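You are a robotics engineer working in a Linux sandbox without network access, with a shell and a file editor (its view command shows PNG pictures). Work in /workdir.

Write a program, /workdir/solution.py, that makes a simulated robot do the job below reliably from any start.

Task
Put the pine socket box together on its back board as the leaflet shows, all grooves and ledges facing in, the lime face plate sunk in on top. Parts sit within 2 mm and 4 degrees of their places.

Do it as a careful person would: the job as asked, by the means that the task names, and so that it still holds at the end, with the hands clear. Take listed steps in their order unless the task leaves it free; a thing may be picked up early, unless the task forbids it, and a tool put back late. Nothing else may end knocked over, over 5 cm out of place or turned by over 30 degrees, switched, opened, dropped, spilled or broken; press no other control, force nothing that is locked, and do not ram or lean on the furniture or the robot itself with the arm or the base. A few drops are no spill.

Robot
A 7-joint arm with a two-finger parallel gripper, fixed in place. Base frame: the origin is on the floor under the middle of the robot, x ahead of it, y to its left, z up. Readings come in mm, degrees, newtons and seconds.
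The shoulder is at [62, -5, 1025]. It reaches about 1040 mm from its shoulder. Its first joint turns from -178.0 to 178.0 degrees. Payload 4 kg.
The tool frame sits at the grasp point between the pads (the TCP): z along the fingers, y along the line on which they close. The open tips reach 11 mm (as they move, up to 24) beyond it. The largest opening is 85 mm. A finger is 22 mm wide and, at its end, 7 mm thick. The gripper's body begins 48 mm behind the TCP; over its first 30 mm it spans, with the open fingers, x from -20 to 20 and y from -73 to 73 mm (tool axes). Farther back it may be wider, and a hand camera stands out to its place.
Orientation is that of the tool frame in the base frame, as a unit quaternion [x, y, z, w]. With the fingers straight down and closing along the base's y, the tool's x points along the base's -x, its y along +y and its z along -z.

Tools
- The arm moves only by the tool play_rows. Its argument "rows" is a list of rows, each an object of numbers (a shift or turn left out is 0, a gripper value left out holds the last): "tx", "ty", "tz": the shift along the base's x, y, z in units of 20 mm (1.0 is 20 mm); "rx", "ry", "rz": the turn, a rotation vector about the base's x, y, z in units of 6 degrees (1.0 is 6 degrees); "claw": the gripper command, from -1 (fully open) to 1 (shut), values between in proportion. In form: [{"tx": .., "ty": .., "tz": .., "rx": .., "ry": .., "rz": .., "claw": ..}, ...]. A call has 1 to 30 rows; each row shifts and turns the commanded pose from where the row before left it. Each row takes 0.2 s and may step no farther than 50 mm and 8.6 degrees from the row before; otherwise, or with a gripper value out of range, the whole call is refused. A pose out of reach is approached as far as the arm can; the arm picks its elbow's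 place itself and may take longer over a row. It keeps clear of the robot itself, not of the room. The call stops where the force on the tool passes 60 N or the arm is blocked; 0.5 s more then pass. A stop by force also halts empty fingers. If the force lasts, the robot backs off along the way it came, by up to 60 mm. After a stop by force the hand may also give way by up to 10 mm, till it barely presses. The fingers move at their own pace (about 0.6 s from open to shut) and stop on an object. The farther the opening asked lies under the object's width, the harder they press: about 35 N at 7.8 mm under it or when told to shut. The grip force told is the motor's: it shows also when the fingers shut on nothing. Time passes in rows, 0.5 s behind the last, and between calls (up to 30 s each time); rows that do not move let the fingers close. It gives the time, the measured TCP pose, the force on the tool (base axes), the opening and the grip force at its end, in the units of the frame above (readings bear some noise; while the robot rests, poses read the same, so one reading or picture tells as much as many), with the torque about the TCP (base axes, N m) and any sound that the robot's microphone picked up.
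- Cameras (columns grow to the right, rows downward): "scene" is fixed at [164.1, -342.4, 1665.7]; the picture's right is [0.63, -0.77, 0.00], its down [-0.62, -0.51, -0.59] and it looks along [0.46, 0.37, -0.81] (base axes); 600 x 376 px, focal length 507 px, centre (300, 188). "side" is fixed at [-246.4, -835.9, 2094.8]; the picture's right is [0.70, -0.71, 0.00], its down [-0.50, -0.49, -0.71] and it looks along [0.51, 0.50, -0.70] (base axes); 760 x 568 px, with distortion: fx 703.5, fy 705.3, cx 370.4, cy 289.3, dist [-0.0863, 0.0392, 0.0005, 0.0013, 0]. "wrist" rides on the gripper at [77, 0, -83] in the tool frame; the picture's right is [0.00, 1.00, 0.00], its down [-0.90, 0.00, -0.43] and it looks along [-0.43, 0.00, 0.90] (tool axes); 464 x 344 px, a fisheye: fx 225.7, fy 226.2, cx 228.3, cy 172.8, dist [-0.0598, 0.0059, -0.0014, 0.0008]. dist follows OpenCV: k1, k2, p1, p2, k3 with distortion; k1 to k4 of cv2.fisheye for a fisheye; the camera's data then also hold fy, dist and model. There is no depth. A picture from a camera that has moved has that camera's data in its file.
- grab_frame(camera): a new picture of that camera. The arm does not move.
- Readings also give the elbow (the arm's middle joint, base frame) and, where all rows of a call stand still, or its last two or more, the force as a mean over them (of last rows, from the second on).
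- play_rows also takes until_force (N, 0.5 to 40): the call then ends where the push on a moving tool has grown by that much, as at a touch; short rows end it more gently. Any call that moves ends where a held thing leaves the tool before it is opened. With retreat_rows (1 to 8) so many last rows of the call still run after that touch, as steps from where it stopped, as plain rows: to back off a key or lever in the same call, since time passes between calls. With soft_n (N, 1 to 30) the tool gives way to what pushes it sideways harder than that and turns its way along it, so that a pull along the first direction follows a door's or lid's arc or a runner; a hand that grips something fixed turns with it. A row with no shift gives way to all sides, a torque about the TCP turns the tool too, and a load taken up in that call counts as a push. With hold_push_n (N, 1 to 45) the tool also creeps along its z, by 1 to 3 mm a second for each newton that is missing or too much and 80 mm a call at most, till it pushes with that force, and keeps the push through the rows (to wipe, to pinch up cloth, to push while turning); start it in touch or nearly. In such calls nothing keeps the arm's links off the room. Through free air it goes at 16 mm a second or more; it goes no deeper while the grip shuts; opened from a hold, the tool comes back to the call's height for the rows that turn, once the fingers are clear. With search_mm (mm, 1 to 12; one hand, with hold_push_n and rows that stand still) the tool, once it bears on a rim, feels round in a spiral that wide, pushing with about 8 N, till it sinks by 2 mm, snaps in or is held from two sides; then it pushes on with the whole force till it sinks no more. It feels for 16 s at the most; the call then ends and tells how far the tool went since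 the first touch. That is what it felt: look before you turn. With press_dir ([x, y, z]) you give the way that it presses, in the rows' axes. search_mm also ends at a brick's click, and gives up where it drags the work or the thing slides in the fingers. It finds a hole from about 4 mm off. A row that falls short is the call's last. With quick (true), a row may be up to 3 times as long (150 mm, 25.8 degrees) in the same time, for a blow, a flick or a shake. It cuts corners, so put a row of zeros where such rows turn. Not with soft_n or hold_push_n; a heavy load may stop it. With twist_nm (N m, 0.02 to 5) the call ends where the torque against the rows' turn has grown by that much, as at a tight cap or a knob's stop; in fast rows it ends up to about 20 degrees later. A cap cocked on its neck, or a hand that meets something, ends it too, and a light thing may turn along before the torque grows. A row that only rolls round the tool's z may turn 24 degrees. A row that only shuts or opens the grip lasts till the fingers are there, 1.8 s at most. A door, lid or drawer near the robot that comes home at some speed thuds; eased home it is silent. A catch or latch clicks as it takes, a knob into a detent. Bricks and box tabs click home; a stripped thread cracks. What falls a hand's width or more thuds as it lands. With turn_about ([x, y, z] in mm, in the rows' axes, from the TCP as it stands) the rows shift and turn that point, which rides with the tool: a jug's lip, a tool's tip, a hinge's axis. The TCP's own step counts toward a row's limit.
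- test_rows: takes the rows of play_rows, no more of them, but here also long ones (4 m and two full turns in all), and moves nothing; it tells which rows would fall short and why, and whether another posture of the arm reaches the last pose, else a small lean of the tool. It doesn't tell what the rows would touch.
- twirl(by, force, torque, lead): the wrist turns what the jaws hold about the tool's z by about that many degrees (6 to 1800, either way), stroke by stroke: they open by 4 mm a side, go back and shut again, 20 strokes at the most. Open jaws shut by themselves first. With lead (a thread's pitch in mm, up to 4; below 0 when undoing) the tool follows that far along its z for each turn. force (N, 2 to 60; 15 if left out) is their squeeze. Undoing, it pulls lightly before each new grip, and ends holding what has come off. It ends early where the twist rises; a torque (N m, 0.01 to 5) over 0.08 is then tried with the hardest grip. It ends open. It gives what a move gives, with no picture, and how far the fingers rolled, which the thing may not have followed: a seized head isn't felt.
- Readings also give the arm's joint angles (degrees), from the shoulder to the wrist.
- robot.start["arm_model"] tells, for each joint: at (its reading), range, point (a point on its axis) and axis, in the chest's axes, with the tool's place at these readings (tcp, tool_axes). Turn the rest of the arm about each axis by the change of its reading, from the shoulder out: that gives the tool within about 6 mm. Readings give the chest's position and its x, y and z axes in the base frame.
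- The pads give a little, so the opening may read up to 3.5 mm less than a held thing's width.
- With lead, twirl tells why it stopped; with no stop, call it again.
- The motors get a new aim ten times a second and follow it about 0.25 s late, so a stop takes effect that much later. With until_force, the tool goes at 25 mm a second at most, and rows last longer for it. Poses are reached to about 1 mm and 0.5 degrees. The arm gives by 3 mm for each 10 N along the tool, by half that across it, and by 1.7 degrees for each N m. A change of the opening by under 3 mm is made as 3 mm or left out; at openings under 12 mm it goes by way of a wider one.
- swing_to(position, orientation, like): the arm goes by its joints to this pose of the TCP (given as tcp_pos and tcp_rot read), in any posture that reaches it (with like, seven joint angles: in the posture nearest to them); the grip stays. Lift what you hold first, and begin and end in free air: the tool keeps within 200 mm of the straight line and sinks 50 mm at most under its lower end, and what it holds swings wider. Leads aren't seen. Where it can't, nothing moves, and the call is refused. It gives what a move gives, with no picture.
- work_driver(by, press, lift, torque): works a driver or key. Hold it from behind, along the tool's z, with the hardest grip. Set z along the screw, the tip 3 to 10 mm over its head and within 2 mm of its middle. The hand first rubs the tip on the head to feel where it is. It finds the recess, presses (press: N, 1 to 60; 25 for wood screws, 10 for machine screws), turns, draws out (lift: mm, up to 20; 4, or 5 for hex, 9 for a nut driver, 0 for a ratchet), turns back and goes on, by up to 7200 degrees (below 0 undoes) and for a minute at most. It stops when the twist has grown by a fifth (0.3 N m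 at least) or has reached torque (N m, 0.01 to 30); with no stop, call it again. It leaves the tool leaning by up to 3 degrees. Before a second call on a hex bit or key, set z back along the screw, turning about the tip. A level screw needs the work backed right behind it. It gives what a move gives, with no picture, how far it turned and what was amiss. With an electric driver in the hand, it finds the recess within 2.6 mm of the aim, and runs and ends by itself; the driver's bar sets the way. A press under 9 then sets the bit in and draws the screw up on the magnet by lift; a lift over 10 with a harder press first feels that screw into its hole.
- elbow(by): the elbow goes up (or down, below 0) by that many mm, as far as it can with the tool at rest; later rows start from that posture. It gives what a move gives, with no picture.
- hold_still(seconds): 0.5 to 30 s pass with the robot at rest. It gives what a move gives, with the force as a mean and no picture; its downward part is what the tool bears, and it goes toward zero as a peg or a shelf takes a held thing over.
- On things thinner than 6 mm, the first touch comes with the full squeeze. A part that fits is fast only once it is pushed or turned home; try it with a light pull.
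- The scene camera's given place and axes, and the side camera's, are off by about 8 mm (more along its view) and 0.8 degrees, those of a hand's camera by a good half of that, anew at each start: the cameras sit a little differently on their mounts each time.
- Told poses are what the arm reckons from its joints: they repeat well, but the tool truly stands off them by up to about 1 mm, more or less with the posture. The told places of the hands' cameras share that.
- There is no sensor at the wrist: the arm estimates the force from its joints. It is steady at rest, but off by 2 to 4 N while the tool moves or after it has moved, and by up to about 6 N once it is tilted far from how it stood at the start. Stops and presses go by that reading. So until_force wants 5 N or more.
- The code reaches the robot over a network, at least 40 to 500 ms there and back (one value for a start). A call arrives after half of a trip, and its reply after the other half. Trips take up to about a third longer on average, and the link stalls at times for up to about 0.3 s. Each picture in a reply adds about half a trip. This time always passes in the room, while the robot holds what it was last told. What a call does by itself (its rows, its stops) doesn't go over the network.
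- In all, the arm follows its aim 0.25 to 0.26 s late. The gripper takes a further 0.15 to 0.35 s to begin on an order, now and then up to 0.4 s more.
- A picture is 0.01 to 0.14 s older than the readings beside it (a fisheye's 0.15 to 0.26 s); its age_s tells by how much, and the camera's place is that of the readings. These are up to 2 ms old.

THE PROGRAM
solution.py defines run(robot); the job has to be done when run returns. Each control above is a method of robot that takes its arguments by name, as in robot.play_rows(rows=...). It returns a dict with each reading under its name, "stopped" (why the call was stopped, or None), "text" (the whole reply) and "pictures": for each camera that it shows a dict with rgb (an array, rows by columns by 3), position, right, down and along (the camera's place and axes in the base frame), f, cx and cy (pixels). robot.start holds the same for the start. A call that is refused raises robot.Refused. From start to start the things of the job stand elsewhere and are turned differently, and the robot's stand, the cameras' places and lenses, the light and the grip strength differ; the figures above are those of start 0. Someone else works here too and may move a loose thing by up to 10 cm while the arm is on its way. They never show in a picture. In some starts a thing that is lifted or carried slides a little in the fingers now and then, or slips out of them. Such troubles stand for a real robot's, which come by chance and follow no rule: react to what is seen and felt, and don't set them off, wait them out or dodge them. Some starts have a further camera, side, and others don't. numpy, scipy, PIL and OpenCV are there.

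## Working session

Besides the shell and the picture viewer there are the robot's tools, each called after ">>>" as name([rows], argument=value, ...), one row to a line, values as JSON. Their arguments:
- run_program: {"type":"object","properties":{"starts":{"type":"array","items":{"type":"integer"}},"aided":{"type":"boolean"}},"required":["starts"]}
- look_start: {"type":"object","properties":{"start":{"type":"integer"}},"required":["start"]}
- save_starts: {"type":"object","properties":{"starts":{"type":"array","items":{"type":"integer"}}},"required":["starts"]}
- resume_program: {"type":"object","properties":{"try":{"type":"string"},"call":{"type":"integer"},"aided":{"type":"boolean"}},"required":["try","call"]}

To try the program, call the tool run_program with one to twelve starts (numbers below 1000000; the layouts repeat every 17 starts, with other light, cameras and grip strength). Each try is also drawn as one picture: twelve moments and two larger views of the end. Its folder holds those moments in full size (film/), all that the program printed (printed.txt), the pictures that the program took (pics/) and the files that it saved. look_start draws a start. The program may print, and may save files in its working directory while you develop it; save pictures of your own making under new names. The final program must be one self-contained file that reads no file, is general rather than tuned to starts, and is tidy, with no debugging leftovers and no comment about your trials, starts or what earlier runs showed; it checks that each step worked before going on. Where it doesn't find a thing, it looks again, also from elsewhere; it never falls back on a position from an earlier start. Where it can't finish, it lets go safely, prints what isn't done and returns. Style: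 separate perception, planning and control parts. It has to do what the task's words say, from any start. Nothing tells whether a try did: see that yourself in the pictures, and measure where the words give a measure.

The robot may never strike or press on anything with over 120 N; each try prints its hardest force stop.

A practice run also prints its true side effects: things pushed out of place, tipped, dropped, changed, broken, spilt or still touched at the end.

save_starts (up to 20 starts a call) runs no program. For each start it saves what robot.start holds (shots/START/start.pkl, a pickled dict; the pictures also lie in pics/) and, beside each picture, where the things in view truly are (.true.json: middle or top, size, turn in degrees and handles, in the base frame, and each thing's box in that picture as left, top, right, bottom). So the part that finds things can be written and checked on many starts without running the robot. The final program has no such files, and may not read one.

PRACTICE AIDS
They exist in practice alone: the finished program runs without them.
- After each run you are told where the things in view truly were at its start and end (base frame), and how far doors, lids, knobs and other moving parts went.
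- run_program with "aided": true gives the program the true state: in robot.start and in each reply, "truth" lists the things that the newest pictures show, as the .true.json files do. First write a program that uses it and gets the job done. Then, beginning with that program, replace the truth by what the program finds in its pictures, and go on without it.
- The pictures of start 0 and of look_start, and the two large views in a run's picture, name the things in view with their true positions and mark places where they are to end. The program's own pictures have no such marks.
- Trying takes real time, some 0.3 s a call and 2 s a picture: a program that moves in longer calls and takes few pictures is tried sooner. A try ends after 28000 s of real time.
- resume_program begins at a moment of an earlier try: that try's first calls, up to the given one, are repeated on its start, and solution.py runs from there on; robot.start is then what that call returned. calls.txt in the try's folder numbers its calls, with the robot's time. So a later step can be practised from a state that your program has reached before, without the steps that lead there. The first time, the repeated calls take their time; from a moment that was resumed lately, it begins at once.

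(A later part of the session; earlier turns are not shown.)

```bash
cd /workdir; ls; wc -l src/*.py; cat dev/b.sh; cat src/d_plan.py
```

```text
__pycache__
dev
dump.py
pics
runs
shots
solution.py
src
src_017
src_022
src_027
src_028
src_032
start0
tmp
   329 src/a_geometry.py
   228 src/b_fit.py
   214 src/c_find.py
   170 src/c_hunt.py
   531 src/d_plan.py
   130 src/e_arm.py
   539 src/f_job.py
  2141 total
cd /workdir; cat src/*.py dev/dbg.py > solution.py; python3 -m py_compile solution.py


# ======================================================================
# Planning: the kit, the scene, and where the hand can go
# ======================================================================

LET_GO = 10.0  # how far the fingers open to let go of a part


@dataclass
class Grip:
    tool: np.ndarray   # the tool's pose in the part's frame
    width: float       # what the fingers close on
    cost: float
    opening: float = 0.0
    low: bool = False  # whether the fingertips must reach right down to what the part lies on

    def __post_init__(self):
        self.opening = self.opening or self.width + (18 if self.width < 10 else 24 if self.width < 20 else 14)


@dataclass(eq=False)
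class Kind:
    """One sort of part, and how it is held and mounted."""
    shape: Shape
    colour: int
    faces: list                                # the ways up in which it can lie on the table
    same: list                                 # the turns that leave it the same
    seats: list = field(default_factory=list)  # its places, in the board's frame
    entry: float = 0.0                         # how far over its seat it first meets the box
    grips: list = field(default_factory=list)

    @property
    def name(self):
        return self.shape.name

    @property
    def handed(self):
        """Whether it has a face that must look into the box."""
        return len(self.same) == 1


def top_grips(shape, width, depth, yaws, offsets, x=0.0, cost=0.0, **more):
    """Grips from above that reach that deep, shifted along the tool's x and pitched about the pads."""
    pads = shape.high[2] - depth / 2
    return [Grip(tool_down(x, 0, pads, yaw) @ pose(offset, pitch=pitch) @ pose(z=depth / 2 - tip_reach(width)),
                 width, cost + 0.5 * rank + abs(pitch) / 10, **more)
            for yaw in yaws for rank, offset in enumerate(offsets) for pitch in (0, 8, -8, 16, -16, 25, -25)]


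def side_grip(width, closing, approach, tip, cost, **more):
    """The grip that closes along one direction and comes along another, with the fingertips at tip."""
    T = np.eye(4)
    T[:3, :3] = np.column_stack([np.cross(closing, approach), closing, approach])
    T[:3, 3] = tip - tip_reach(width) * approach
    return Grip(T, width, cost, **more)


def turning_grips(shape):
    """Grips from all round and all along, with which a part that lies wrongly can be taken and stood up."""
    found = []
    for axis, sign, angle in itertools.product(range(3), (1, -1), np.arange(0, 360, 22.5)):
        closing = sign * np.eye(3)[axis]
        approach = np.roll(apply(pose(roll=angle), (0, 1, 0)), axis).round(6)
        depth = np.minimum(shape.high - 10, 0) if angle % 90 else np.minimum(shape.high - 2, 20 - shape.high)
        for share in (0, 0.4, -0.4, 0.75, -0.75) if abs(approach[0]) < 0.5 and axis else (0,):
            tip = np.sign(approach) * depth + [share * shape.high[0], 0, 0]
            grip = side_grip(shape.size[axis], closing, approach, tip, 5 + angle % 45 / 20 + 3 * abs(share))
            body = Solids([(hand_boxes(0)[:4], grip.tool)])
            if grip.width < 65 and body.gap_to(Solids([(shape.hull, pose())])) > 4:
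                found.append(grip)
    return found


def dowel_grips():
    """From above; in a corner of the pads, to turn it upright; and, to get it out of a tight spot, across the tips."""
    down, across, along = np.eye(3)
    grips = [side_grip(6, sign * across, unit(down - along), np.array([-5.2, 0, 3]), 5, low=True) for sign in (1, -1)]
    for opening, cost in ((24, 0), (13, 2)):
        grips += top_grips(DOWEL, 6, 15, [0], [0], cost=cost, opening=opening)
        grips += [side_grip(6, across, down, np.array([2.6, 0, z]), 3 + cost + abs(z) / 8, opening=opening, low=True)
                  for z in (0, 12, -12)]
    return grips + [side_grip(30, along, down, np.array([2.6, y, 0]), 6, opening=38, low=True) for y in (0, 9, -9)]


BLOCKS = Kind(BLOCK, TAN, FACES[:1], HALF_TURNS[:2])
DOWELS = Kind(DOWEL, TAN, FACES[2:3], [T @ pose(yaw=yaw) for T in HALF_TURNS[::2] for yaw in range(0, 360, 30)],
              [pose(x, y, 6) for x, y in HOLES], 9, dowel_grips())
SIDES = Kind(SIDE, RED, FACES, [pose()], [pose(0, -33, 20, 180), pose(0, 33, 20)], 21,
             top_grips(SIDE, 14, 20, [0, 180], [15, 30, -10, -30]) + turning_grips(SIDE))
ENDS = Kind(END, TAN, FACES, [pose()], [pose(-92, 0, 20, 90), pose(92, 0, 20, -90)], 40,
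            top_grips(END, 12, 20, [0, 180], [0, 8, -8]) + turning_grips(END))
PLATES = Kind(PLATE, LIME, FACES[:1], HALF_TURNS, [pose(z=39)], 3,
              top_grips(PLATE, 22, 7, [90, 270], [0], 30)
              + top_grips(PLATE, 22, 3.6, [90, 270], [0], 30, cost=3, low=True))
STEPS = DOWELS, SIDES, ENDS, PLATES
BLOCK_HOLES = [pose(x, 0, 13) for x in (-60, -20, 20, 60)]


def corner_first(shape):
    """Poses, from its seat, that work a plate into its recess.

    One corner dips in and is pushed against both walls; then the far end and the far edge are laid down.
    """
    corner = pose(*shape.high[:2], shape.low[2])
    return [corner @ pose(x, y, z, 0, pitch, roll) @ inv(corner) for x, y, z, pitch, roll in (
        (-2.2, -2.2, 6.0, 2, -6), (-2.2, -2.2, 1.3, 2, -6), (1.4, 1.6, 1.3, 2, -6), (1.4, 1.6, 1.3, 0, -6),
        (0.0, 1.6, 1.3, 0, -4), (0.0, 1.6, 1.1, 0, 0), (0.0, 0.0, 1.1, 0, 0))]


@dataclass(eq=False)
class Thing:
    kind: Kind
    local: np.ndarray        # its pose on its carrier, or in the base frame if it has none
    carrier: object = None   # the board, the dowel block or the arm
    seat: int = None         # which of its kind's seats it sits in
    lost: bool = False       # whether it has to be looked for
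    inspected: bool = False  # whether it is known which way it faces
    misses: int = 0          # how often the fingers have missed it
    presses: int = 0         # how often it has been pressed home

    @property
    def pose(self):
        return self.local if self.carrier is None else self.carrier.pose @ self.local

    def put(self, local, carrier=None, seat=None):
        self.local, self.carrier, self.seat = local, carrier, seat


class Scene:
    """What is known of the table and of the things on it."""

    def __init__(self):
        self.table = None
        self.leaflet = []
        self.board = None
        self.plate_rest = None
        self.things = []

    @property
    def level(self):
        return self.table[1][2, 3]

    @property
    def region(self):
        corners = apply(self.table[1], self.table[0].corners)[:, :2]
        return corners.min(0) - 30, corners.max(0) + 30

    def enter(self, thing):
        """Add a thing that was found at the start, with what goes with it."""
        self.things.append(thing)
        if thing.kind is BLOCKS:
            self.things += [Thing(DOWELS, hole, thing) for hole in BLOCK_HOLES]
        if thing.kind is PLATES:
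            self.plate_rest = PLATE_REST.resting(thing.pose, self.level)

    def resting(self, kind, face):
        """The pose over the origin in which a thing lies that way up on the table, or the plate on its rest."""
        return kind.shape.resting(face, self.level + (PLATE_REST.size[2] if kind is PLATES else 0))

    def loose(self, kind):
        return [t for t in self.things if t.kind is kind and t.seat is None]

    def mounted(self):
        return [t for t in self.things if t.seat is not None]

    def empty_seats(self, kind):
        return sorted(set(range(len(kind.seats))) - {t.seat for t in self.things if t.kind is kind})

    def lost(self):
        return [t for t in self.things if t.lost]

    def neighbours(self, kind, point):
        """The loose parts on edge that a thing of this kind may have knocked over when it fell at a point."""
        return [t for t in self.things if kind is not DOWELS and t.kind.handed and t.seat is None and not t.lost
                and norm(t.pose[:2, 3] - point) < kind.shape.high[0] + t.kind.shape.high[0] + 20]

    def propped(self, thing):
        """Whether a loose thing rests on other things than the table."""
        return face_of(thing.pose) is None or apply(thing.pose, thing.kind.shape.corners)[:, 2].min() > self.level + 2

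    def sockets(self, thing):
        """The empty places that a loose thing of this kind could have dropped into."""
        places = [self.board.pose @ thing.kind.seats[seat] for seat in self.empty_seats(thing.kind)]
        if thing.kind is DOWELS:
            places += [t.pose @ hole for t in self.loose(BLOCKS) for hole in BLOCK_HOLES
                       if not any(other.local is hole for other in self.things)]
        return places

    def seat_entered(self, thing):
        """The empty seat that a loose thing has entered, or None."""
        kind = thing.kind
        for seat, same in itertools.product(self.empty_seats(kind), kind.same):
            off = untwist(inv(self.board.pose @ kind.seats[seat]) @ thing.pose @ same)
            if norm(off[:2]) < 2.5 and off[2] < max(kind.entry - 3, 1.5) and norm(off[3:5 + (kind is not DOWELS)]) < 8:
                return seat
        return None

    def box(self, but=()):
        """The board with what is mounted on it, as one shape."""
        return Group("box", [(BOARD, np.eye(4))] + [(t.kind.shape, t.local) for t in self.mounted() if t not in but])

    def bodies(self, but=()):
        """(shape, pose) of all that stands on the table, less the things given and what they carry."""
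        found = [(LEAFLET, T) for T in self.leaflet]
        found += [(t.kind.shape, t.pose) for t in self.things if not (t.lost or t in but or t.carrier in but)]
        if self.board not in but:
            found += [(BOARD, self.board.pose), (JIG, self.board.pose)]
        if self.plate_rest is not None:
            found.append((PLATE_REST, self.plate_rest))
        return found

    def solids(self, but=(), more=()):
        """The things on the table as plain boxes, with some more (boxes, pose)."""
        return Solids([(shape.boxes if shape in (PLATE_REST, JIG) else shape.hull, T) for shape, T in self.bodies(but)]
                      + list(more))

    def obstacles(self, but=()):
        """All that the hand must keep off, with the wall behind the table and the room beyond its ends."""
        table, T = self.table
        x, y = table.high[:2]
        room = np.array([[x, x + 200, -y - 400, y + 400, -60, 900], [-x, x, y + 35, y + 400, -60, 280],
                         [-x, x, -y - 400, -y - 35, -60, 280]])
        return self.solids(but, [(table.boxes, T), (room, T)])


@dataclass
class Transfer:
    """How to take a thing to a goal."""
    cost: float
    thing: Thing
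    grip: Grip
    pick: np.ndarray   # the tool's pose when the fingers close
    same: np.ndarray   # the turn of the thing's frame, one that leaves it the same, in which the grip is meant
    goal: np.ndarray   # the pose of that frame at the end
    final: bool        # False if the goal is only a spot on the table, for a new grip

    def before(self, distance):
        """The tool's pose that far before the pick, on a way that runs down along the faces to be gripped."""
        closing = (self.thing.pose @ self.same @ self.grip.tool)[:3, 1]
        return shifted(self.pick, *(distance * unit(UP - closing * closing[2])))


class Planner:
    """Finds tool poses and ways between them that are in reach and clear of the scene."""

    HOVER = 65.0
    MARGIN = 18.0

    def __init__(self, start, scene):
        self.scene = scene
        model = start["arm_model"]
        joints = np.array(model["point"])
        self.base = joints[0, :2] + start["chest position"][:2]
        self.shoulder = np.r_[self.base, joints[1, 2] + start["chest position"][2]]
        self.upper_arm, self.forearm = norm(joints[3] - joints[1]), norm(joints[5] - joints[3])
        self.hand_length = norm(joints[5] - model["tcp"])

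    # ---- the arm's reach

    def wrist(self, T):
        return T[:3, 3] - self.hand_length * T[:3, 2] - self.shoulder

    def slack(self, T):
        """How much farther the arm could stretch at this pose."""
        return self.upper_arm + self.forearm - 9 - norm(self.wrist(T))

    def elbow(self, T):
        """Where the elbow is, from the shoulder, when it stands as high as it can."""
        wrist = self.wrist(T)
        along = min((self.upper_arm ** 2 - self.forearm ** 2 + wrist @ wrist) / (2 * norm(wrist)), self.upper_arm)
        out = unit(wrist)
        return along * out + np.sqrt(self.upper_arm ** 2 - along ** 2) * unit(UP - out * out[2])

    def posture(self, T):
        """With the elbow up: the lean of the upper arm, the bend of the wrist and the turn of the last joint."""
        wrist, elbow = self.wrist(T), self.elbow(T)
        x, y, z = unit(wrist - elbow) @ T[:3, :3]
        return np.degrees([np.arctan2(elbow[:2] @ unit(wrist[:2]), elbow[2]), np.arccos(z), np.arctan2(y, x)])

    def strain(self, T):
        """A cost for nearing the arm's limits; infinite beyond them."""
        slack = self.slack(T)
        lean, bend, turn = self.posture(T)
        if not 0 < slack < 440 or lean < 12 or not 22 < bend < 110 or abs(turn) > 165:
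            return np.inf
        return np.maximum([25 - slack, abs(turn) - 140, 20 - lean, 40 - bend], 0) @ [0.1, 0.05, 0.125, 0.15]

    def heading(self, T):
        """The tool's yaw, counted so that it runs on evenly over the range of the last joint."""
        near = np.degrees(np.arctan2(*self.wrist(T)[1::-1])) + 180 + self.posture(T)[2]
        return near + wrap(yaw_of(T) - near)

    def toward_base(self, T, distance):
        return shifted(T, *(distance * unit(self.base - T[:2, 3])))

    def pulled_in(self, T):
        for distance in range(0, 400, 10):
            if self.slack(self.toward_base(T, distance)) > 0:
                return self.toward_base(T, distance)
        return T

    # ---- ways through free air

    def path(self, start, goal, step):
        """Poses along a straight line; the hand turns the way that keeps the last joint in its range."""
        yaw0, yaw1 = self.heading(start), self.heading(goal)
        lean0, lean1 = (untwist(pose(yaw=-yaw) @ T @ pose(pitch=180)) * [0, 0, 0, 1, 1, 1]
                        for yaw, T in ((yaw0, start), (yaw1, goal)))
        shift = goal[:3, 3] - start[:3, 3]
        count = int(np.ceil(max(norm(shift) / step, (abs(yaw1 - yaw0) + norm(lean1 - lean0)) / 8, 1)))
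        return [pose(*(start[:3, 3] + t * shift), yaw0 + t * (yaw1 - yaw0))
                @ twist(lean0 + t * (lean1 - lean0)) @ pose(pitch=180) for t in np.arange(1, count + 1) / count]

    @staticmethod
    def clearance(poses, gap, obstacles, held=None):
        """The least gap between the obstacles and the hand, with what it holds, over some tool poses."""
        hand = hand_boxes(gap)
        return min(Solids([(hand, T)] + ([(held.kind.shape.hull, T @ held.local)] if held else [])).gap_to(obstacles)
                   for T in poses)

    def route(self, start, goal, gap, held=None):
        """Poses that lead up, across and down to the goal, or None.

        Longer ways keep high enough for any part that may have been moved unseen.
        """
        obstacles = self.scene.obstacles(but=[held] if held else [])
        (table, top), distance = self.scene.table, norm((goal - start)[:2, 3])
        unseen = Solids([(table.boxes, shifted(top, z=30 if distance > 40 else -20))])
        floor = min(self.clearance([start, goal], gap, obstacles, held), 1) - 1
        if not held and distance < 8 and norm(untwist(inv(start) @ goal)[3:]) < 8:
            return self.path(start, goal, 20)
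        step = 18 if held else 30
        best, least = None, np.inf
        for rise, pull in sorted(itertools.product((0, 25, 60, 120, 220), (0, 90, 200)), key=sum):
            if rise + pull >= least:
                break
            up, over = (self.pulled_in(at_height(T, max(start[2, 3], goal[2, 3]) + rise)) for T in (start, goal))
            stops = [up, self.toward_base(up, pull), self.toward_base(over, pull), over]
            across = [T for a, b in zip(stops, stops[1:]) if not np.allclose(a, b) for T in self.path(a, b, step)]
            path = self.path(start, up, 20) + across + self.path(over, goal, 20)
            room = min(self.clearance(across + [up], gap, solids, held) for solids in (obstacles, unseen))
            cost = (rise + pull + 20 * max(0, self.MARGIN - room) + 300 * max(0, 8 - room)
                    + 150 * sum(np.isinf(self.strain(T)) for T in path))
            if cost < least and self.clearance(path, gap, obstacles, held) > floor:
                best, least = path, cost
        return best

    def viewpoint(self, points, offset, yaw, gap):
        """A free tool pose near that yaw, with the camera looking at the points from about that offset; or None."""
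        options, middle = [], points.mean(0)
        outward = np.r_[unit(middle[:2] - self.base), 0]
        for turn, pitch in itertools.product(range(-180, 180, 30), (0, -20, 20, 40)):
            R = tool_down(0, 0, 0, yaw + turn) @ pose(pitch=pitch)
            for lift, pull in itertools.product((0, -40, 40, 100), (0, -50, 50, 120, 220)):
                eye = middle + offset + lift * UP - pull * outward
                x, y, z = ((points - eye) @ R[:3, :3]).T
                aside = np.degrees([np.arctan2(-x, z), np.arctan2(y, np.hypot(x, z))]).T - [10, 0]
                options.append((np.square(aside / [16, 35]).sum(1).max() + abs(turn) / 90 + abs(pitch) / 40
                                + (abs(lift) + abs(pull)) / 40, shifted(R, *(eye - apply(R, HAND_CAMERA)))))
        obstacles = self.scene.obstacles()
        for cost, T in sorted(((cost + self.strain(T), T) for cost, T in options), key=lambda option: option[0]):
            if np.isfinite(cost) and self.clearance([T], gap, obstacles) > self.MARGIN:
                return T
        return None

    # ---- grips

    def station_cost(self, T, gap, rise, obstacles):
        """The cost of working at a tool pose and of coming down to it from that high."""
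        if T[2, 2] > -0.6:
            return np.inf
        poses = [T, shifted(T, z=rise / 2), shifted(T, z=rise)]
        strain = max(map(self.strain, poses[::2]))
        room = self.clearance(poses, gap, obstacles) if np.isfinite(strain) else -np.inf
        if room < -0.8:
            return np.inf
        if room < 9 and self.scene.leaflet:
            strain += max(0, 9 - self.clearance(poses, gap, Solids([(LEAFLET.hull, at) for at in self.scene.leaflet])))
        return strain + max(0, 6 - room) / 2 + 2 * max(0, 1 - room)

    def placing(self, kind, grip, goal, obstacles):
        """(cost, pose) of the best way round to mount a part at the goal with this grip."""
        options = []
        for same in kind.same:
            T = goal @ same @ grip.tool
            off_centre = norm((apply(T, HAND_CAMERA) - self.scene.board.pose[:3, 3])[:2])
            options.append((self.station_cost(T, grip.width + LET_GO, kind.entry + 30, obstacles) + off_centre / 100,
                            goal @ same))
        return min(options, key=lambda option: option[0])

    def picking(self, thing, grip, tool, obstacles):
        """(cost, tool pose, turn of the thing's frame) of the best way to take a thing with this grip.

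        Where it can't be taken squarely, the hand leans and the closing pads right it.
        """
        pads = pose(z=tip_reach(0) - 10)
        for leans in ((0,), (10, -10), (18, -18)) if thing.kind.handed and grip.width < 20 else ((0,),):
            options = []
            for same, lean in itertools.product(thing.kind.same, leans):
                T = thing.pose @ same @ grip.tool @ pads @ pose(roll=lean) @ inv(pads)
                cost = self.station_cost(T, grip.opening, self.HOVER, obstacles) + 0.6 * abs(lean)
                change = norm(untwist(inv(tool) @ T)[3:]) if np.isfinite(cost) else 0
                options.append((cost + change / 400 + 0.3 * (change > 4), T, same))
            best = min(options, key=lambda option: option[0])
            if np.isfinite(best[0]):
                break
        return best

    def transfer(self, thing, goal, tool):
        """The cheapest transfer of a thing straight to its seat, the tool being where it is; or None."""
        obstacles = self.scene.obstacles(but=[thing])
        best = None
        for grip in sorted(thing.kind.grips, key=lambda option: option.cost):
            if best and grip.cost >= best.cost:
                break
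            place_cost, placed = self.placing(thing.kind, grip, goal, obstacles)
            if np.isfinite(place_cost):
                pick_cost, pick, same = self.picking(thing, grip, tool, obstacles)
                if grip.cost + pick_cost + place_cost < (best.cost if best else np.inf):
                    best = Transfer(grip.cost + pick_cost + place_cost, thing, grip, pick, same, placed, True)
        return best

    def bare_spot(self, held, goal, gap):
        """A pose for the held dowel on the board's face, as far from its hole toward the middle as the hand can go."""
        obstacles, inward = self.scene.obstacles(but=[held]), (self.scene.board.pose - goal)[:2, 3]
        spots = [shifted(goal, *(share * inward), held.kind.entry) for share in (1, 0.75, 0.5, 0.25)]
        costs = [self.station_cost(T @ inv(held.local), gap, 25, obstacles) + rank for rank, T in enumerate(spots)]
        return spots[np.argmin(costs) if np.isfinite(min(costs)) else -1]

    def pressing(self, thing):
        """The tool's pose with the shut fingertips on top of a thing, or None."""
        shape, obstacles = thing.kind.shape, self.scene.obstacles(but=[thing])
        top = apply(thing.pose, face_of(thing.pose, 90)[2, :3] * shape.high + [30 * (shape is PLATE), 0, 0])
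        options = [shifted(tool_down(*top, yaw) @ pose(pitch=pitch) @ pose(z=-tip_reach(0)), z=abs(pitch) / 5)
                   for pitch in (0, 15, -15, 30, -30) for yaw in range(0, 360, 30)]
        costs = [self.station_cost(T, 0, 40, obstacles) + tilt_of(T) / 3 for T in options]
        return options[np.argmin(costs)] if np.isfinite(min(costs)) else None

    def dragging(self, thing):
        """(tool pose, shift) with which the fingertips can slide a thing into freer space; or None."""
        shape, touch = thing.kind.shape, self.pressing(thing)
        if touch is None or thing.carrier is not None:
            return None
        others, (table, top) = self.scene.solids(but=[thing]), self.scene.table
        obstacles, spot, options = self.scene.obstacles(but=[thing]), next(self.free_spots(thing)), []
        for bearing, distance in itertools.product(range(0, 360, 20), (25, 50, 90)):
            shifts = np.outer(np.linspace(0, 1, distance // 8), apply(pose(yaw=bearing), (distance, 0, 0)))
            gaps = [Solids([(shape.hull, shifted(thing.pose, *shift))]).gap_to(others) for shift in shifts]
            end = thing.pose[:3, 3] + shifts[-1]
            if (min(gaps) > min(gaps[0], 3) - 0.5 and np.all(abs(apply(inv(top), end))[:2] < table.high[:2] - 50)
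                    and all(np.isfinite(self.station_cost(shifted(touch, *s), 0, 40, obstacles)) for s in shifts)):
                options.append((min(gaps[-1], 30) - norm(end - spot) / 3, shifts[-1]))
        return (touch, max(options, key=lambda option: option[0])[1]) if options else None

    def free_spots(self, thing):
        """Points on the bare table, well in reach, with the most room all round; the best first."""
        table, T = self.scene.table
        obstacles = self.scene.solids(but=[thing])
        edge = thing.kind.shape.high.max() / 2 + 35
        spots = apply(T, [(x, y, 0) for x, y in itertools.product(
            *(np.arange(edge - half, half - edge, 20) for half in table.high[:2]))])
        column = np.array([[-1.0, 1, -1, 1, 0, 200]])
        worth = np.array([min(Solids([(column, pose(*p))]).gap_to(obstacles), 110) - norm(p - thing.pose[:3, 3]) / 10
                          - abs(norm(p[:2] - self.base) - 500) / 5 for p in spots])
        while np.isfinite(worth.max()):
            spot = spots[worth.argmax()]
            yield spot
            worth[norm(spots - spot, axis=1) < 70] = -np.inf

    def lying_poses(self, thing, spot):
        """The poses in which a thing could be put down at a spot."""
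        shape, (table, T) = thing.kind.shape, self.scene.table
        others = self.scene.solids(but=[thing])
        poses = [pose(*spot, yaw) @ shape.resting(face, 0) for face in thing.kind.faces for yaw in range(0, 360, 45)]
        return [at for at in poses if Solids([(shape.hull, at)]).gap_to(others) > 12
                and np.all(abs(apply(inv(T) @ at, shape.corners))[:, :2] < table.high[:2] - 10)]

    def parking(self, thing):
        """A free pose on the table for the held thing, the same way up as it is held; or None."""
        obstacles = self.scene.obstacles(but=[thing])
        level = thing.kind.shape.resting(levelled(shifted(thing.pose, *-thing.pose[:3, 3])), 0)
        for spot, yaw in itertools.product(itertools.islice(self.free_spots(thing), 5), (0, 45, -45, 90, -90, 180)):
            T = pose(*spot, yaw) @ level
            if (np.isfinite(self.station_cost(T @ inv(thing.local), 45, self.HOVER, obstacles))
                    and Solids([(thing.kind.shape.hull, shifted(T, z=5))]).gap_to(obstacles) > 4):
                return T
        return None

    def regrip(self, thing, goal, tool, spots):
        """The first of the cheapest chain of transfers that reaches the seat by way of some free spots; or None."""
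        kind, obstacles = thing.kind, self.scene.obstacles(but=[thing])
        poses = [T for spot in itertools.islice(self.free_spots(thing), spots) for T in self.lying_poses(thing, spot)]
        poses = [T @ same for T in poses for same in kind.same if abs((T @ same)[2, 1]) < 0.1 or kind.handed]
        if not poses:
            return None
        costs = np.array([[self.station_cost(T @ grip.tool, grip.opening, self.HOVER, obstacles)
                           for grip in kind.grips] for T in poses])
        gripping = np.array([grip.cost for grip in kind.grips])
        seating = np.array([self.placing(kind, grip, goal, obstacles)[0] for grip in kind.grips])
        held = seating
        for _ in range(4):
            onward = (costs + gripping + held).min(1).reshape(-1, 1 if kind.handed else 4)
            via = costs + np.repeat(onward.min(1), onward.shape[1])[:, None] + 3
            held = np.minimum(seating, via.min(0))
        best = None
        for grip, column in zip(kind.grips, via.T):
            if grip.cost + column.min() < (best.cost if best else np.inf):
                pick_cost, pick, same = self.picking(thing, grip, tool, obstacles)
                if grip.cost + pick_cost + column.min() < (best.cost if best else np.inf):
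                    best = Transfer(grip.cost + pick_cost + column.min(), thing, grip, pick, same,
                                    poses[column.argmin()], False)
        return best

    def toward(self, thing, goal, tool):
        """The transfer to make next: to the seat, or to a spot on the table if that makes the rest easier."""
        plans = [self.transfer(thing, goal, tool)]
        if not plans[0] or plans[0].cost > 8:
            plans.append(self.regrip(thing, goal, tool, 3) or self.regrip(thing, goal, tool, 8))
        return min(filter(None, plans), key=lambda plan: plan.cost, default=None)

    def next_mount(self, kind, tool):
        """(thing, seat) to do next, such that the other things of the kind also suit the seats that are left."""
        things, seats = self.scene.loose(kind), self.scene.empty_seats(kind)
        if not kind.handed:
            return min(things, key=lambda thing: thing.carrier is not None), seats[0]
        things = [thing for thing in things if self.scene.propped(thing)] or things
        plans = [[self.transfer(t, self.scene.board.pose @ kind.seats[s], tool) for s in seats] for t in things]
        costs = np.array([[plan.cost if plan else 100 for plan in row] for row in plans])
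        row, column = min(zip(*linear_sum_assignment(costs)), key=lambda pair: costs[pair])
        return things[row], seats[column]
```

```bash
cd /workdir; cat src/f_job.py
```

```text
# ======================================================================
# Control: looking round
# ======================================================================

LIKELY = 0.5       # the likeness from which a thing counts as seen
SURE = 0.63        # the share of its edges that must show for a part to count as seated
PATIENCE = 3600.0  # seconds after which the job is given up
SURVEY_ARCS = ((520, 15, (44, 22, 0, -22, -44)), (580, 10, (-60, -35, -10, 10, 35, 60)))
CALIBRATION_LOOKS = (((40, -20, 170), 90), ((-20, -50, 190), 135), ((-60, 0, 150), 180),
                     ((20, 50, 155), 180), ((40, 20, 155), 270), ((-30, 40, 190), 240))
REVIEW_LOOKS = (((-70, 0, 150), (50, 0, 160)), ((-40, 70, 150), (30, -70, 150)))
SWEEPS = ((-40, 0), (-130, 70), (0, -70))
KIT = {BLOCKS: 1, PLATES: 1, SIDES: 2, ENDS: 2}


class Scout:
    """Takes the hand and its camera about, and keeps the scene up to date."""

    def __init__(self, robot):
        self.scene = Scene()
        self.planner = Planner(robot.start, self.scene)
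        self.arm = Arm(robot, self.planner)
        self.held, self.grip = None, None

    # ---- going and looking

    def check_grip(self):
        thing = self.held
        if thing and self.arm.gap < self.grip.width - 4:
            thing.put(thing.pose)
            thing.lost, self.held = True, None
            raise Setback(f"the {thing.kind.name} has left the fingers")

    def go(self, goal, gap=None):
        """Go to a pose in free air, round whatever is in the way."""
        arm = self.arm
        for _ in range(2):
            arm.right_itself()
            path = self.planner.route(arm.aim, goal, max(arm.gap, gap or 0), self.held)
            if path is None:
                raise Setback("there is no free way for the hand")
            stop = arm.travel(path, gap)
            self.check_grip()
            if not stop or stop == "out of reach" and norm(untwist(inv(goal) @ arm.pose)) < 15:
                return
            if not arm.turned_over:
                break
        raise Setback(f"the arm was stopped: {stop}")

    def look(self, points, offset, yaw=None):
        """A list of one view of the points from about that offset; empty if the hand can't get there."""
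        if self.arm.reading["time_s"] > PATIENCE:
            raise Stuck("the job takes too long")
        yaw = yaw_of(self.arm.aim) if yaw is None else yaw
        T = self.planner.viewpoint(np.reshape(points, (-1, 3)), np.array(offset), yaw, self.arm.gap)
        if T is not None:
            with suppress(Setback):
                self.go(T)
                return [self.arm.view()]
        return []

    def sweep(self, aside):
        """Views of the whole table, from points shifted that far from its middle line."""
        table, T = self.scene.table
        stations = apply(T, [(0, y, 0) for y in np.linspace(-1, 1, 5) * (table.high[1] - 110)])
        if norm(stations[0] - self.arm.aim[:3, 3]) > norm(stations[-1] - self.arm.aim[:3, 3]):
            stations = stations[::-1]
        return [view for point in stations for view in self.look(point, (*aside, 290), 180)]

    # ---- the first survey

    def survey(self):
        """Find the table, the leaflet, the board and the parts, and calibrate the hand camera on the board."""
        scene, arm = self.scene, self.arm
        arm.get_ready()
        views = []
        for radius, pitch, bearings in SURVEY_ARCS:
            for bearing in bearings:
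                station = pose(*self.planner.base, 0, bearing) @ tool_down(radius, 0, SURVEY_HEIGHT, 180)
                arm.travel(self.planner.path(arm.aim, station @ pose(pitch=pitch), 40))
                views.append(arm.view())
            arm.hand_eye.solve()
            scene.table = find_table(views, table_height(views))
            board = scene.table and find_board(Overview(views, *scene.region), scene.level)
            if board is not None:
                break
        else:
            raise Stuck("the back board was not found")
        scene.board = Thing(None, board)
        scene.leaflet = find_leaflet(Overview(views, *scene.region), scene.level)
        views += self.calibrate_on_board()
        scene.table = find_table(views, scene.board.pose[2, 3] - BOARD_HEIGHT)
        scene.leaflet = find_leaflet(Overview(views, *scene.region), scene.level) or scene.leaflet
        self.take_stock(views)

    def calibrate_on_board(self):
        board, views = self.scene.board, []
        for lift in (0, 25):
            for offset, yaw in CALIBRATION_LOOKS:
                views += self.look(board.pose[:3, 3], offset + lift * UP, yaw)
            fit = calibrate(self.arm.hand_eye, board.pose, views, False)
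            board.put(fit.pose)
            if fit.support > 0.75:
                board.put(calibrate(self.arm.hand_eye, at_height(fit.pose, self.feel_board()), views, True).pose)
                return views
        raise Stuck("the back board could not be measured")

    def feel_board(self):
        """The height of the board's face, felt with the shut fingers till two touches agree."""
        arm, (x, y, z) = self.arm, self.scene.board.pose[:3, 3]
        over, heights = tool_down(x, y, z + tip_reach(0) + 12, 180), []
        self.go(shifted(over, z=50), gap=0)
        arm.move(over, step=6, until_force=10)
        for _ in range(6):
            if arm.move(shifted(arm.aim, z=-25), step=1, until_force=6):
                heights.append(arm.pose[2, 3] - tip_reach(0))
                arm.ease()
                arm.rise(6, step=3)
            if len(heights) > 1 and abs(heights[-1] - heights[-2]) < 1:
                arm.rise(45)
                arm.grip(85)
                return np.mean(heights[-2:])
        raise Stuck("the back board could not be felt")

    def take_stock(self, views):
        """Find every part that is not yet known, looking from further places while some are missing."""
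        def missing(kind):
            return KIT[kind] - sum(thing.kind is kind for thing in self.scene.things)

        for aside in SWEEPS:
            views = views + self.sweep(aside)
            for kind in filter(missing, KIT):
                for score, T in self.find(kind, kind.faces[0], views, self.scene.region, missing(kind)):
                    if score > LIKELY:
                        self.scene.enter(Thing(kind, T))
            if not any(map(missing, KIT)):
                return
            views = []

    # ---- finding things again

    def find(self, kind, face, views, region, count=1, but=()):
        """(likeness, pose) of up to count things of a kind that lie that way up on the table within the region."""
        rest, turns = self.scene.resting(kind, face), HALF_TURNS[1:2] * kind.handed
        return find_things(kind, rest, views, region, self.scene.bodies(but), count, turns)[:count]

    def spot(self, thing, views, radius):
        """Look for a loose thing in the views, round where it was and the same way up. Returns whether it is there."""
        kind, middle, face = thing.kind, thing.pose[:2, 3], face_of(thing.pose)
        score, T = best_fit(kind, thing.pose, views, self.scene.bodies(but=[thing]), span=3.0)
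        if face is not None and kind is not DOWELS and thing.pose[2, 3] < self.scene.resting(kind, face)[2, 3] + 2:
            radius += kind.shape.high.max()
            for rival, at in self.find(kind, face, views, (middle - radius, middle + radius), but=[thing]):
                if rival > score + 0.03:
                    score, T = rival, nearest_alike(at, thing.pose)
        if score > LIKELY:
            thing.put(T)
        return score > LIKELY

    def leads(self, thing):
        """Points on the table where a lost thing may be: where it was, then where sweeps of the table suggest it."""
        kind = thing.kind
        yield thing.pose[:2, 3]
        for aside in SWEEPS[:2]:
            views = self.sweep(aside)
            matches = [match for face in FACES[:3] for match in self.find(kind, face, views, self.scene.region, 2)]
            for _, T in sorted(matches, key=lambda match: -match[0])[:2]:
                yield T[:2, 3]

    def seek(self, thing):
        """Find a thing that is not where it was, however it lies, by views from all round."""
        kind, scene = thing.kind, self.scene
        offset = (90, 0, 125 + kind.shape.size[0] / 3)
        thing.lost = True
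        self.arm.grip(85)
        for point in self.leads(thing):
            views = []
            for first, needed in ((45, 0.65), (0, 0.55)):
                middle = np.r_[point, scene.level]
                for bearing in range(first, 360, 90):
                    views += self.look(middle + 15 * UP, apply(pose(yaw=bearing), offset))
                for other in scene.neighbours(kind, point):
                    other.lost = not self.spot(other, views, 10)
                merit, T = find_fallen(kind, views, scene.bodies([thing]) + [scene.table], middle, 140,
                                       scene.sockets(thing))
                if merit > needed and (len(views) > 4 or norm(T[:2, 3] - point) < 50):
                    thing.lost = thing.inspected = False
                    return thing.put(T if kind.handed else nearest_alike(T, thing.pose))
                point = T[:2, 3] if merit > 0.35 else point
        raise Stuck(f"the {kind.name} was not found again")

    def inspect(self, thing):
        """Look at a part from both of its sides, to tell which way its grooves and ledge face."""
        kind = thing.kind
        for _ in range(3 * (kind.handed and not thing.inspected)):
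            ends = apply(thing.pose, kind.shape.corners)
            across = unit(np.cross(UP, thing.pose[:3, np.argmin(abs(thing.pose[2, :2]) - [0.5, 0])]))
            views = [view for side in (1, -1) for view in self.look(ends, 80 * side * across + 165 * UP)]
            if self.spot(thing, views, 30):
                thing.inspected = True
                return thing.put(best_fit(kind, thing.pose, views, self.scene.bodies([thing]), HALF_TURNS[1:], 2.0)[1])
            self.seek(thing)

    def track_box(self, views, but=()):
        """Follow the board, which has some play in its jig, by all that shows of the box."""
        board, others = self.scene.board, [(t.kind.shape, t.pose) for t in but]
        fit = fit_pose(self.scene.box(but), board.pose, views, (1, 1, 0.3, 0.05, 0.05, 1), others)
        if fit.support > LIKELY:
            board.put(at_height(fit.pose, board.pose[2, 3]))

    def in_seat(self, thing, views):
        """Whether the views show a newly mounted part in its seat, and the right way round."""
        kind, others = thing.kind, self.scene.bodies(but=[thing])
        matches = []
        for turn, span, lead in ((pose(), None, 0.0), (pose(), (4, 4, 6, 0, 0, 0), 0.1),
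                                 (pose(yaw=180), None, 0.05))[:2 + kind.handed]:
            fit = fit_pose(kind.shape, thing.pose @ turn, views, (1.5,) * 6, others, span)
            matches.append((fit.support - lead, fit.pose))
        score, T = max(matches, key=lambda match: match[0])
        off = untwist(inv(thing.pose) @ T)
        return score > (LIKELY if thing.presses else SURE) and norm(off[:3]) < 2 and norm(off[3:]) < 4

    def still_there(self, thing, views):
        """Whether a part that was mounted before is still in its seat, as far as the views can show it."""
        fit = fit_pose(thing.kind.shape, thing.pose, views, (0.7,) * 6, self.scene.bodies(but=[thing]))
        return fit.count < 30 * len(views) or fit.support > (SURE if thing.kind is DOWELS else LIKELY)

    def review(self, newest):
        """Look at the box from two sides. Parts that further views don't show in their seats either count as lost."""
        scene, views = self.scene, []
        doubtful, corners = scene.mounted(), apply(scene.board.pose, scene.box().corners)
        for offsets in REVIEW_LOOKS:
            views += [view for offset in offsets for view in self.look(corners, offset, 180)]
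            if len(views) > 1:
                self.track_box(views, but=[newest])
                doubtful = [t for t in doubtful if not (self.in_seat if t is newest else self.still_there)(t, views)]
            if not doubtful:
                return
        for thing in doubtful if len(views) > 1 else [newest]:
            thing.put(thing.pose)
            thing.lost = True


# ======================================================================
# Control: handling the parts
# ======================================================================

PROBES = [(0, 0), (0, 0)] + [(radius * np.cos(2.4 * k), radius * np.sin(2.4 * k))
                             for k, radius in enumerate(np.linspace(0.8, 2.0, 14))]


class Job(Scout):
    """Mounts the parts one by one, checks each and recovers from setbacks."""

    # ---- taking and letting go

    def measure_hold(self, view, felt=False):
        """Find how the held part sits between the pads: about where it was, or lower if it has slid.

        One view can't tell how low an upright dowel hangs; felt says that a touch has told it.
        """
        thing = self.held
        self.check_grip()
        shape, T, others = thing.kind.shape, view.tool @ thing.local, self.scene.bodies(but=[thing])
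        closing, upward = np.round(abs(thing.local[1, :3])), abs(T[2, :3])
        sigma = np.r_[np.where(closing, 0.5, 1.5), np.where(closing, 2, 0.7)]
        if felt:
            sigma *= np.r_[1, 1, 0.02, np.full(3, 1 if self.grip.low else 0.1)]
        fit = fit_pose(shape, T, [view], sigma, others)
        if not felt:
            span = np.r_[(2 + 6 * upward) * (1 - closing), 9 * closing]
            slid = fit_pose(shape, shifted(T, z=-6), [view], sigma, others, span)
            if slid.support > fit.support + 0.08 - 0.1 * max(0, norm((fit.pose - T)[:2, 3]) - 0.8):
                fit = slid
        if fit.support > 0.4:
            thing.put(inv(view.tool) @ fit.pose, self.arm)

    def felt_at(self, z):
        """Correct the held part's height by a touch."""
        self.held.put(inv(self.arm.pose) @ at_height(self.held.pose, z), self.arm)

    def approach(self, thing, goal):
        """Bring the open fingers just over a part, following it if it has been moved. Returns the transfer."""
        landmark = thing.carrier or thing
        distances = [Planner.HOVER, 28]
        for _ in range(10):
            plan = self.planner.toward(thing, goal, self.arm.aim)
            if plan is None:
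                self.drag(thing)
                raise Setback(f"the {thing.kind.name} had no room for the fingers")
            if not distances:
                return plan
            before = landmark.pose
            self.go(plan.before(distances.pop(0)), plan.grip.opening)
            if not self.spot(landmark, [self.arm.view()], 30):
                self.seek(landmark)
            if norm(untwist(inv(before) @ landmark.pose)[:5 if landmark.kind is DOWELS else 6]) > 8:
                distances = [Planner.HOVER, 28]
                thing.inspected = False
                self.inspect(thing)
        raise Setback(f"the {thing.kind.name} does not stay where it is seen")

    def touch(self, T, depth, force):
        """Come down with the shut fingers to a pose, and on by that depth or till they press with that force."""
        self.go(shifted(T, z=40), gap=0)
        if not self.arm.move(shifted(T, z=6), step=4, until_force=8):
            self.arm.move(shifted(T, z=-depth), step=1.5, until_force=force)

    def drag(self, thing):
        """Slide a thing, with the fingertips on top of it, to where it has more room."""
        arm, plan = self.arm, self.planner.dragging(thing)
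        if plan is None:
            raise Stuck(f"the {thing.kind.name} can't be taken from where it is")
        T, shift = plan
        self.touch(T, 8, 6)
        arm.move(shifted(arm.aim, *shift), step=3, hold_push_n=7, press_dir=[0, 0, -1])
        thing.put(shifted(thing.pose, *shift))
        thing.lost = True

    def pick(self, plan):
        arm, thing, name = self.arm, plan.thing, plan.thing.kind.name
        self.go(plan.before(28), plan.grip.opening)
        if arm.move(plan.before(4), step=5, until_force=8):
            raise Setback(f"the fingers met something on their way to the {name}")
        if plan.grip.low:
            arm.home_in(plan.before(2.5))
            arm.move(plan.before(-3), step=0.7, until_force=5)
            arm.ease()
        else:
            arm.home_in(plan.pick)
        arm.grip(0)
        if abs(arm.gap - plan.grip.width) > 3:
            arm.grip(plan.grip.opening)
            thing.misses += 1
            thing.lost = thing.misses > 1
            raise Setback(f"the fingers missed the {name}")
        hold = inv(plan.grip.tool)
        hold[[0, 2], 3] = (inv(arm.pose) @ thing.pose)[[0, 2], 3]
        self.held, self.grip = thing, plan.grip
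        thing.put(hold, arm)
        for step in (3, 7):
            arm.rise(14, step)
            self.check_grip()
        if thing.kind is not DOWELS or plan.grip.low:
            self.measure_hold(arm.view())

    def release(self):
        """Take the load off the fingers, open them and rise."""
        arm, thing = self.arm, self.held
        arm.ease()
        thing.put(thing.pose)
        self.held = None
        arm.grip(arm.gap + LET_GO)
        arm.rise(30)

    def tool_for(self, goal, height=0.0):
        """The tool's pose that has the held part that high over the goal."""
        return shifted(goal @ inv(self.held.local), z=height)

    def height_over(self, goal):
        return self.held.pose[2, 3] - goal[2, 3]

    def lower(self, goal, force=6):
        """Lower the held part till it bears on something. Returns how high over the goal it is then."""
        drop = self.height_over(goal) + 7
        self.arm.move(shifted(self.arm.aim, z=-drop), step=max(1.5, drop / 28), until_force=force)
        self.check_grip()
        return self.height_over(goal)

    def set_down(self, goal):
        for height in (25, 8):
            self.go(self.tool_for(goal, height))
            self.measure_hold(self.arm.view())
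        self.arm.move(self.tool_for(goal, 6))
        thing = self.held
        self.lower(goal)
        self.felt_at(goal[2, 3])
        self.release()
        thing.put(thing.kind.shape.resting(levelled(thing.pose), self.scene.level))
        thing.inspected = False
        back = self.planner.pulled_in(self.arm.aim @ pose(z=-50))
        if self.planner.clearance([back], self.arm.gap, self.scene.obstacles()) > 8:
            self.arm.move(back, step=10)

    # ---- putting a part in

    def enter_straight(self, goal):
        """Lower the held part. Returns whether it has gone in; then it must not be lifted, for it may bind."""
        arm, entry = self.arm, self.held.kind.entry
        arm.home_in(self.tool_for(goal, entry + 3))
        touches = 0
        while self.height_over(goal) > entry - 4.5:
            if touches == 2:
                self.felt_at(goal[2, 3] + entry)
                return False
            touches += bool(arm.move(shifted(arm.aim, z=-8), step=0.8, until_force=5 + 2 * touches))
            self.check_grip()
        for force in (6, 10, 16):
            if self.lower(goal, force) < 2.5:
                break
        return True

    def enter_tilted(self, goal):
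        """Work the plate into its recess. Returns whether it has sunk in."""
        arm = self.arm
        stages = [self.tool_for(goal @ T) for T in corner_first(PLATE)]
        arm.move(shifted(stages[0], z=3), step=3)
        arm.home_in(stages[0])
        arm.play([between(a, b, t) for a, b in zip(stages, stages[1:]) for t in (1 / 3, 2 / 3, 1, 1)], until_force=10)
        self.check_grip()
        return self.lower(goal) < 1.6 and tilt_of(self.held.pose) < 1.5

    def gauge(self, seat):
        """Measure the held dowel by a touch and a view over the bare board; behind its tip, a hole would mislead."""
        spot = self.planner.bare_spot(self.held, self.scene.board.pose @ seat, self.arm.gap)
        self.go(self.tool_for(spot, 16))
        self.lower(spot, 5)
        self.felt_at(spot[2, 3])
        self.arm.rise(14, step=4)
        view = self.arm.view()
        self.measure_hold(view, felt=True)
        self.track_box([view], but=[self.held])

    def line_up(self, seat, height):
        """Hold the part that high over the box, and measure how they stand to each other."""
        self.go(self.tool_for(self.scene.board.pose @ seat, self.held.kind.entry + height))
        view = self.arm.view()
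        if self.held.kind is not DOWELS:
            self.measure_hold(view)
        self.track_box([view], but=[self.held])

    def insert(self, seat):
        """Bring the held part into its seat, given in the board's frame; where it meets a rim, try a little aside."""
        kind = self.held.kind
        enter = self.enter_tilted if kind is PLATES else self.enter_straight
        if kind is not DOWELS:
            self.line_up(seat, 25)
        for tries, (x, y) in enumerate(PROBES):
            if kind is DOWELS and tries % 4 == 0:
                self.gauge(seat)
            self.line_up(seat, 9)
            goal = self.scene.board.pose @ seat @ pose(x, y)
            if enter(goal):
                return
            self.arm.rise(kind.entry + 9 - self.height_over(goal), step=2)
        raise Setback(f"the {kind.name} does not go in")

    def press_home(self, thing, seat):
        """Push a part that has entered a seat all the way in, with the shut fingers."""
        arm, kind = self.arm, thing.kind
        height = (thing.pose - self.scene.board.pose @ kind.seats[seat])[2, 3]
        plan = self.planner.pressing(thing) if height > 0.8 else None
        if plan is not None:
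            self.touch(plan, height + 8, 18)
            arm.rise(45)
            arm.grip(85)
        thing.presses += 1
        thing.put(kind.seats[seat], self.scene.board, seat)
        self.review(thing)

    # ---- the steps of the job

    def mount(self, kind):
        """Take one part of a kind to its seat, with new grips on the way if need be, and check it there."""
        scene = self.scene
        if not scene.loose(kind):
            self.take_stock([])
        if not scene.loose(kind):
            raise Stuck(f"a {kind.name} is missing")
        while scene.lost():
            thing = scene.lost()[0]
            self.seek(thing)
            if scene.seat_entered(thing) is not None and thing.presses < 2:
                return self.press_home(thing, scene.seat_entered(thing))
        for thing in scene.loose(kind):
            self.inspect(thing)
        thing, seat = self.planner.next_mount(kind, self.arm.aim)
        for _ in range(6):
            plan = self.approach(thing, scene.board.pose @ kind.seats[seat])
            local = inv(scene.board.pose) @ plan.goal
            self.pick(plan)
            if plan.final:
                self.insert(local)
                self.release()
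                thing.put(kind.seats[seat], scene.board, seat)
                return self.review(thing)
            self.set_down(plan.goal)
            self.inspect(thing)
        raise Setback(f"the {kind.name} could not be turned for its seat")

    def free_hand(self):
        """After a setback: put down what is still held, and rise clear."""
        arm, thing = self.arm, self.held
        if thing:
            arm.rise(35, step=4)
            self.check_grip()
            goal = self.planner.parking(thing)
            if goal is not None:
                self.set_down(goal)
            else:
                self.lower(thing.kind.shape.resting(thing.pose, self.scene.level))
                self.release()
        arm.rise(max(self.scene.level + 130 - arm.pose[2, 3], 5), step=6)

    def assemble(self):
        self.survey()
        scene, shaken = self.scene, False
        for _ in range(24):
            try:
                if shaken:
                    self.free_hand()
                    shaken = False
                kind = next(filter(scene.empty_seats, STEPS), None)
                if kind is None:
                    return self.go(self.planner.pulled_in(shifted(self.arm.aim, z=60)))
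                self.mount(kind)
            except Setback as trouble:
                print(f"Trying again: {trouble}.")
                shaken = True
        raise Stuck("there were too many setbacks")

    def give_up(self):
        if self.scene.board is not None:
            for _ in range(3):
                with suppress(Setback):
                    return self.free_hand()
        self.arm.grip(85)


def run(robot):
    job = Job(robot)
    try:
        job.assemble()
    except (Stuck, Setback, robot.Refused) as trouble:
        job.give_up()
        left = [f"{len(job.scene.empty_seats(kind))} x {kind.name}" for kind in STEPS if job.scene.empty_seats(kind)]
        print(f"Not finished: {trouble}. Not mounted: {', '.join(left) or 'nothing'}.")
```

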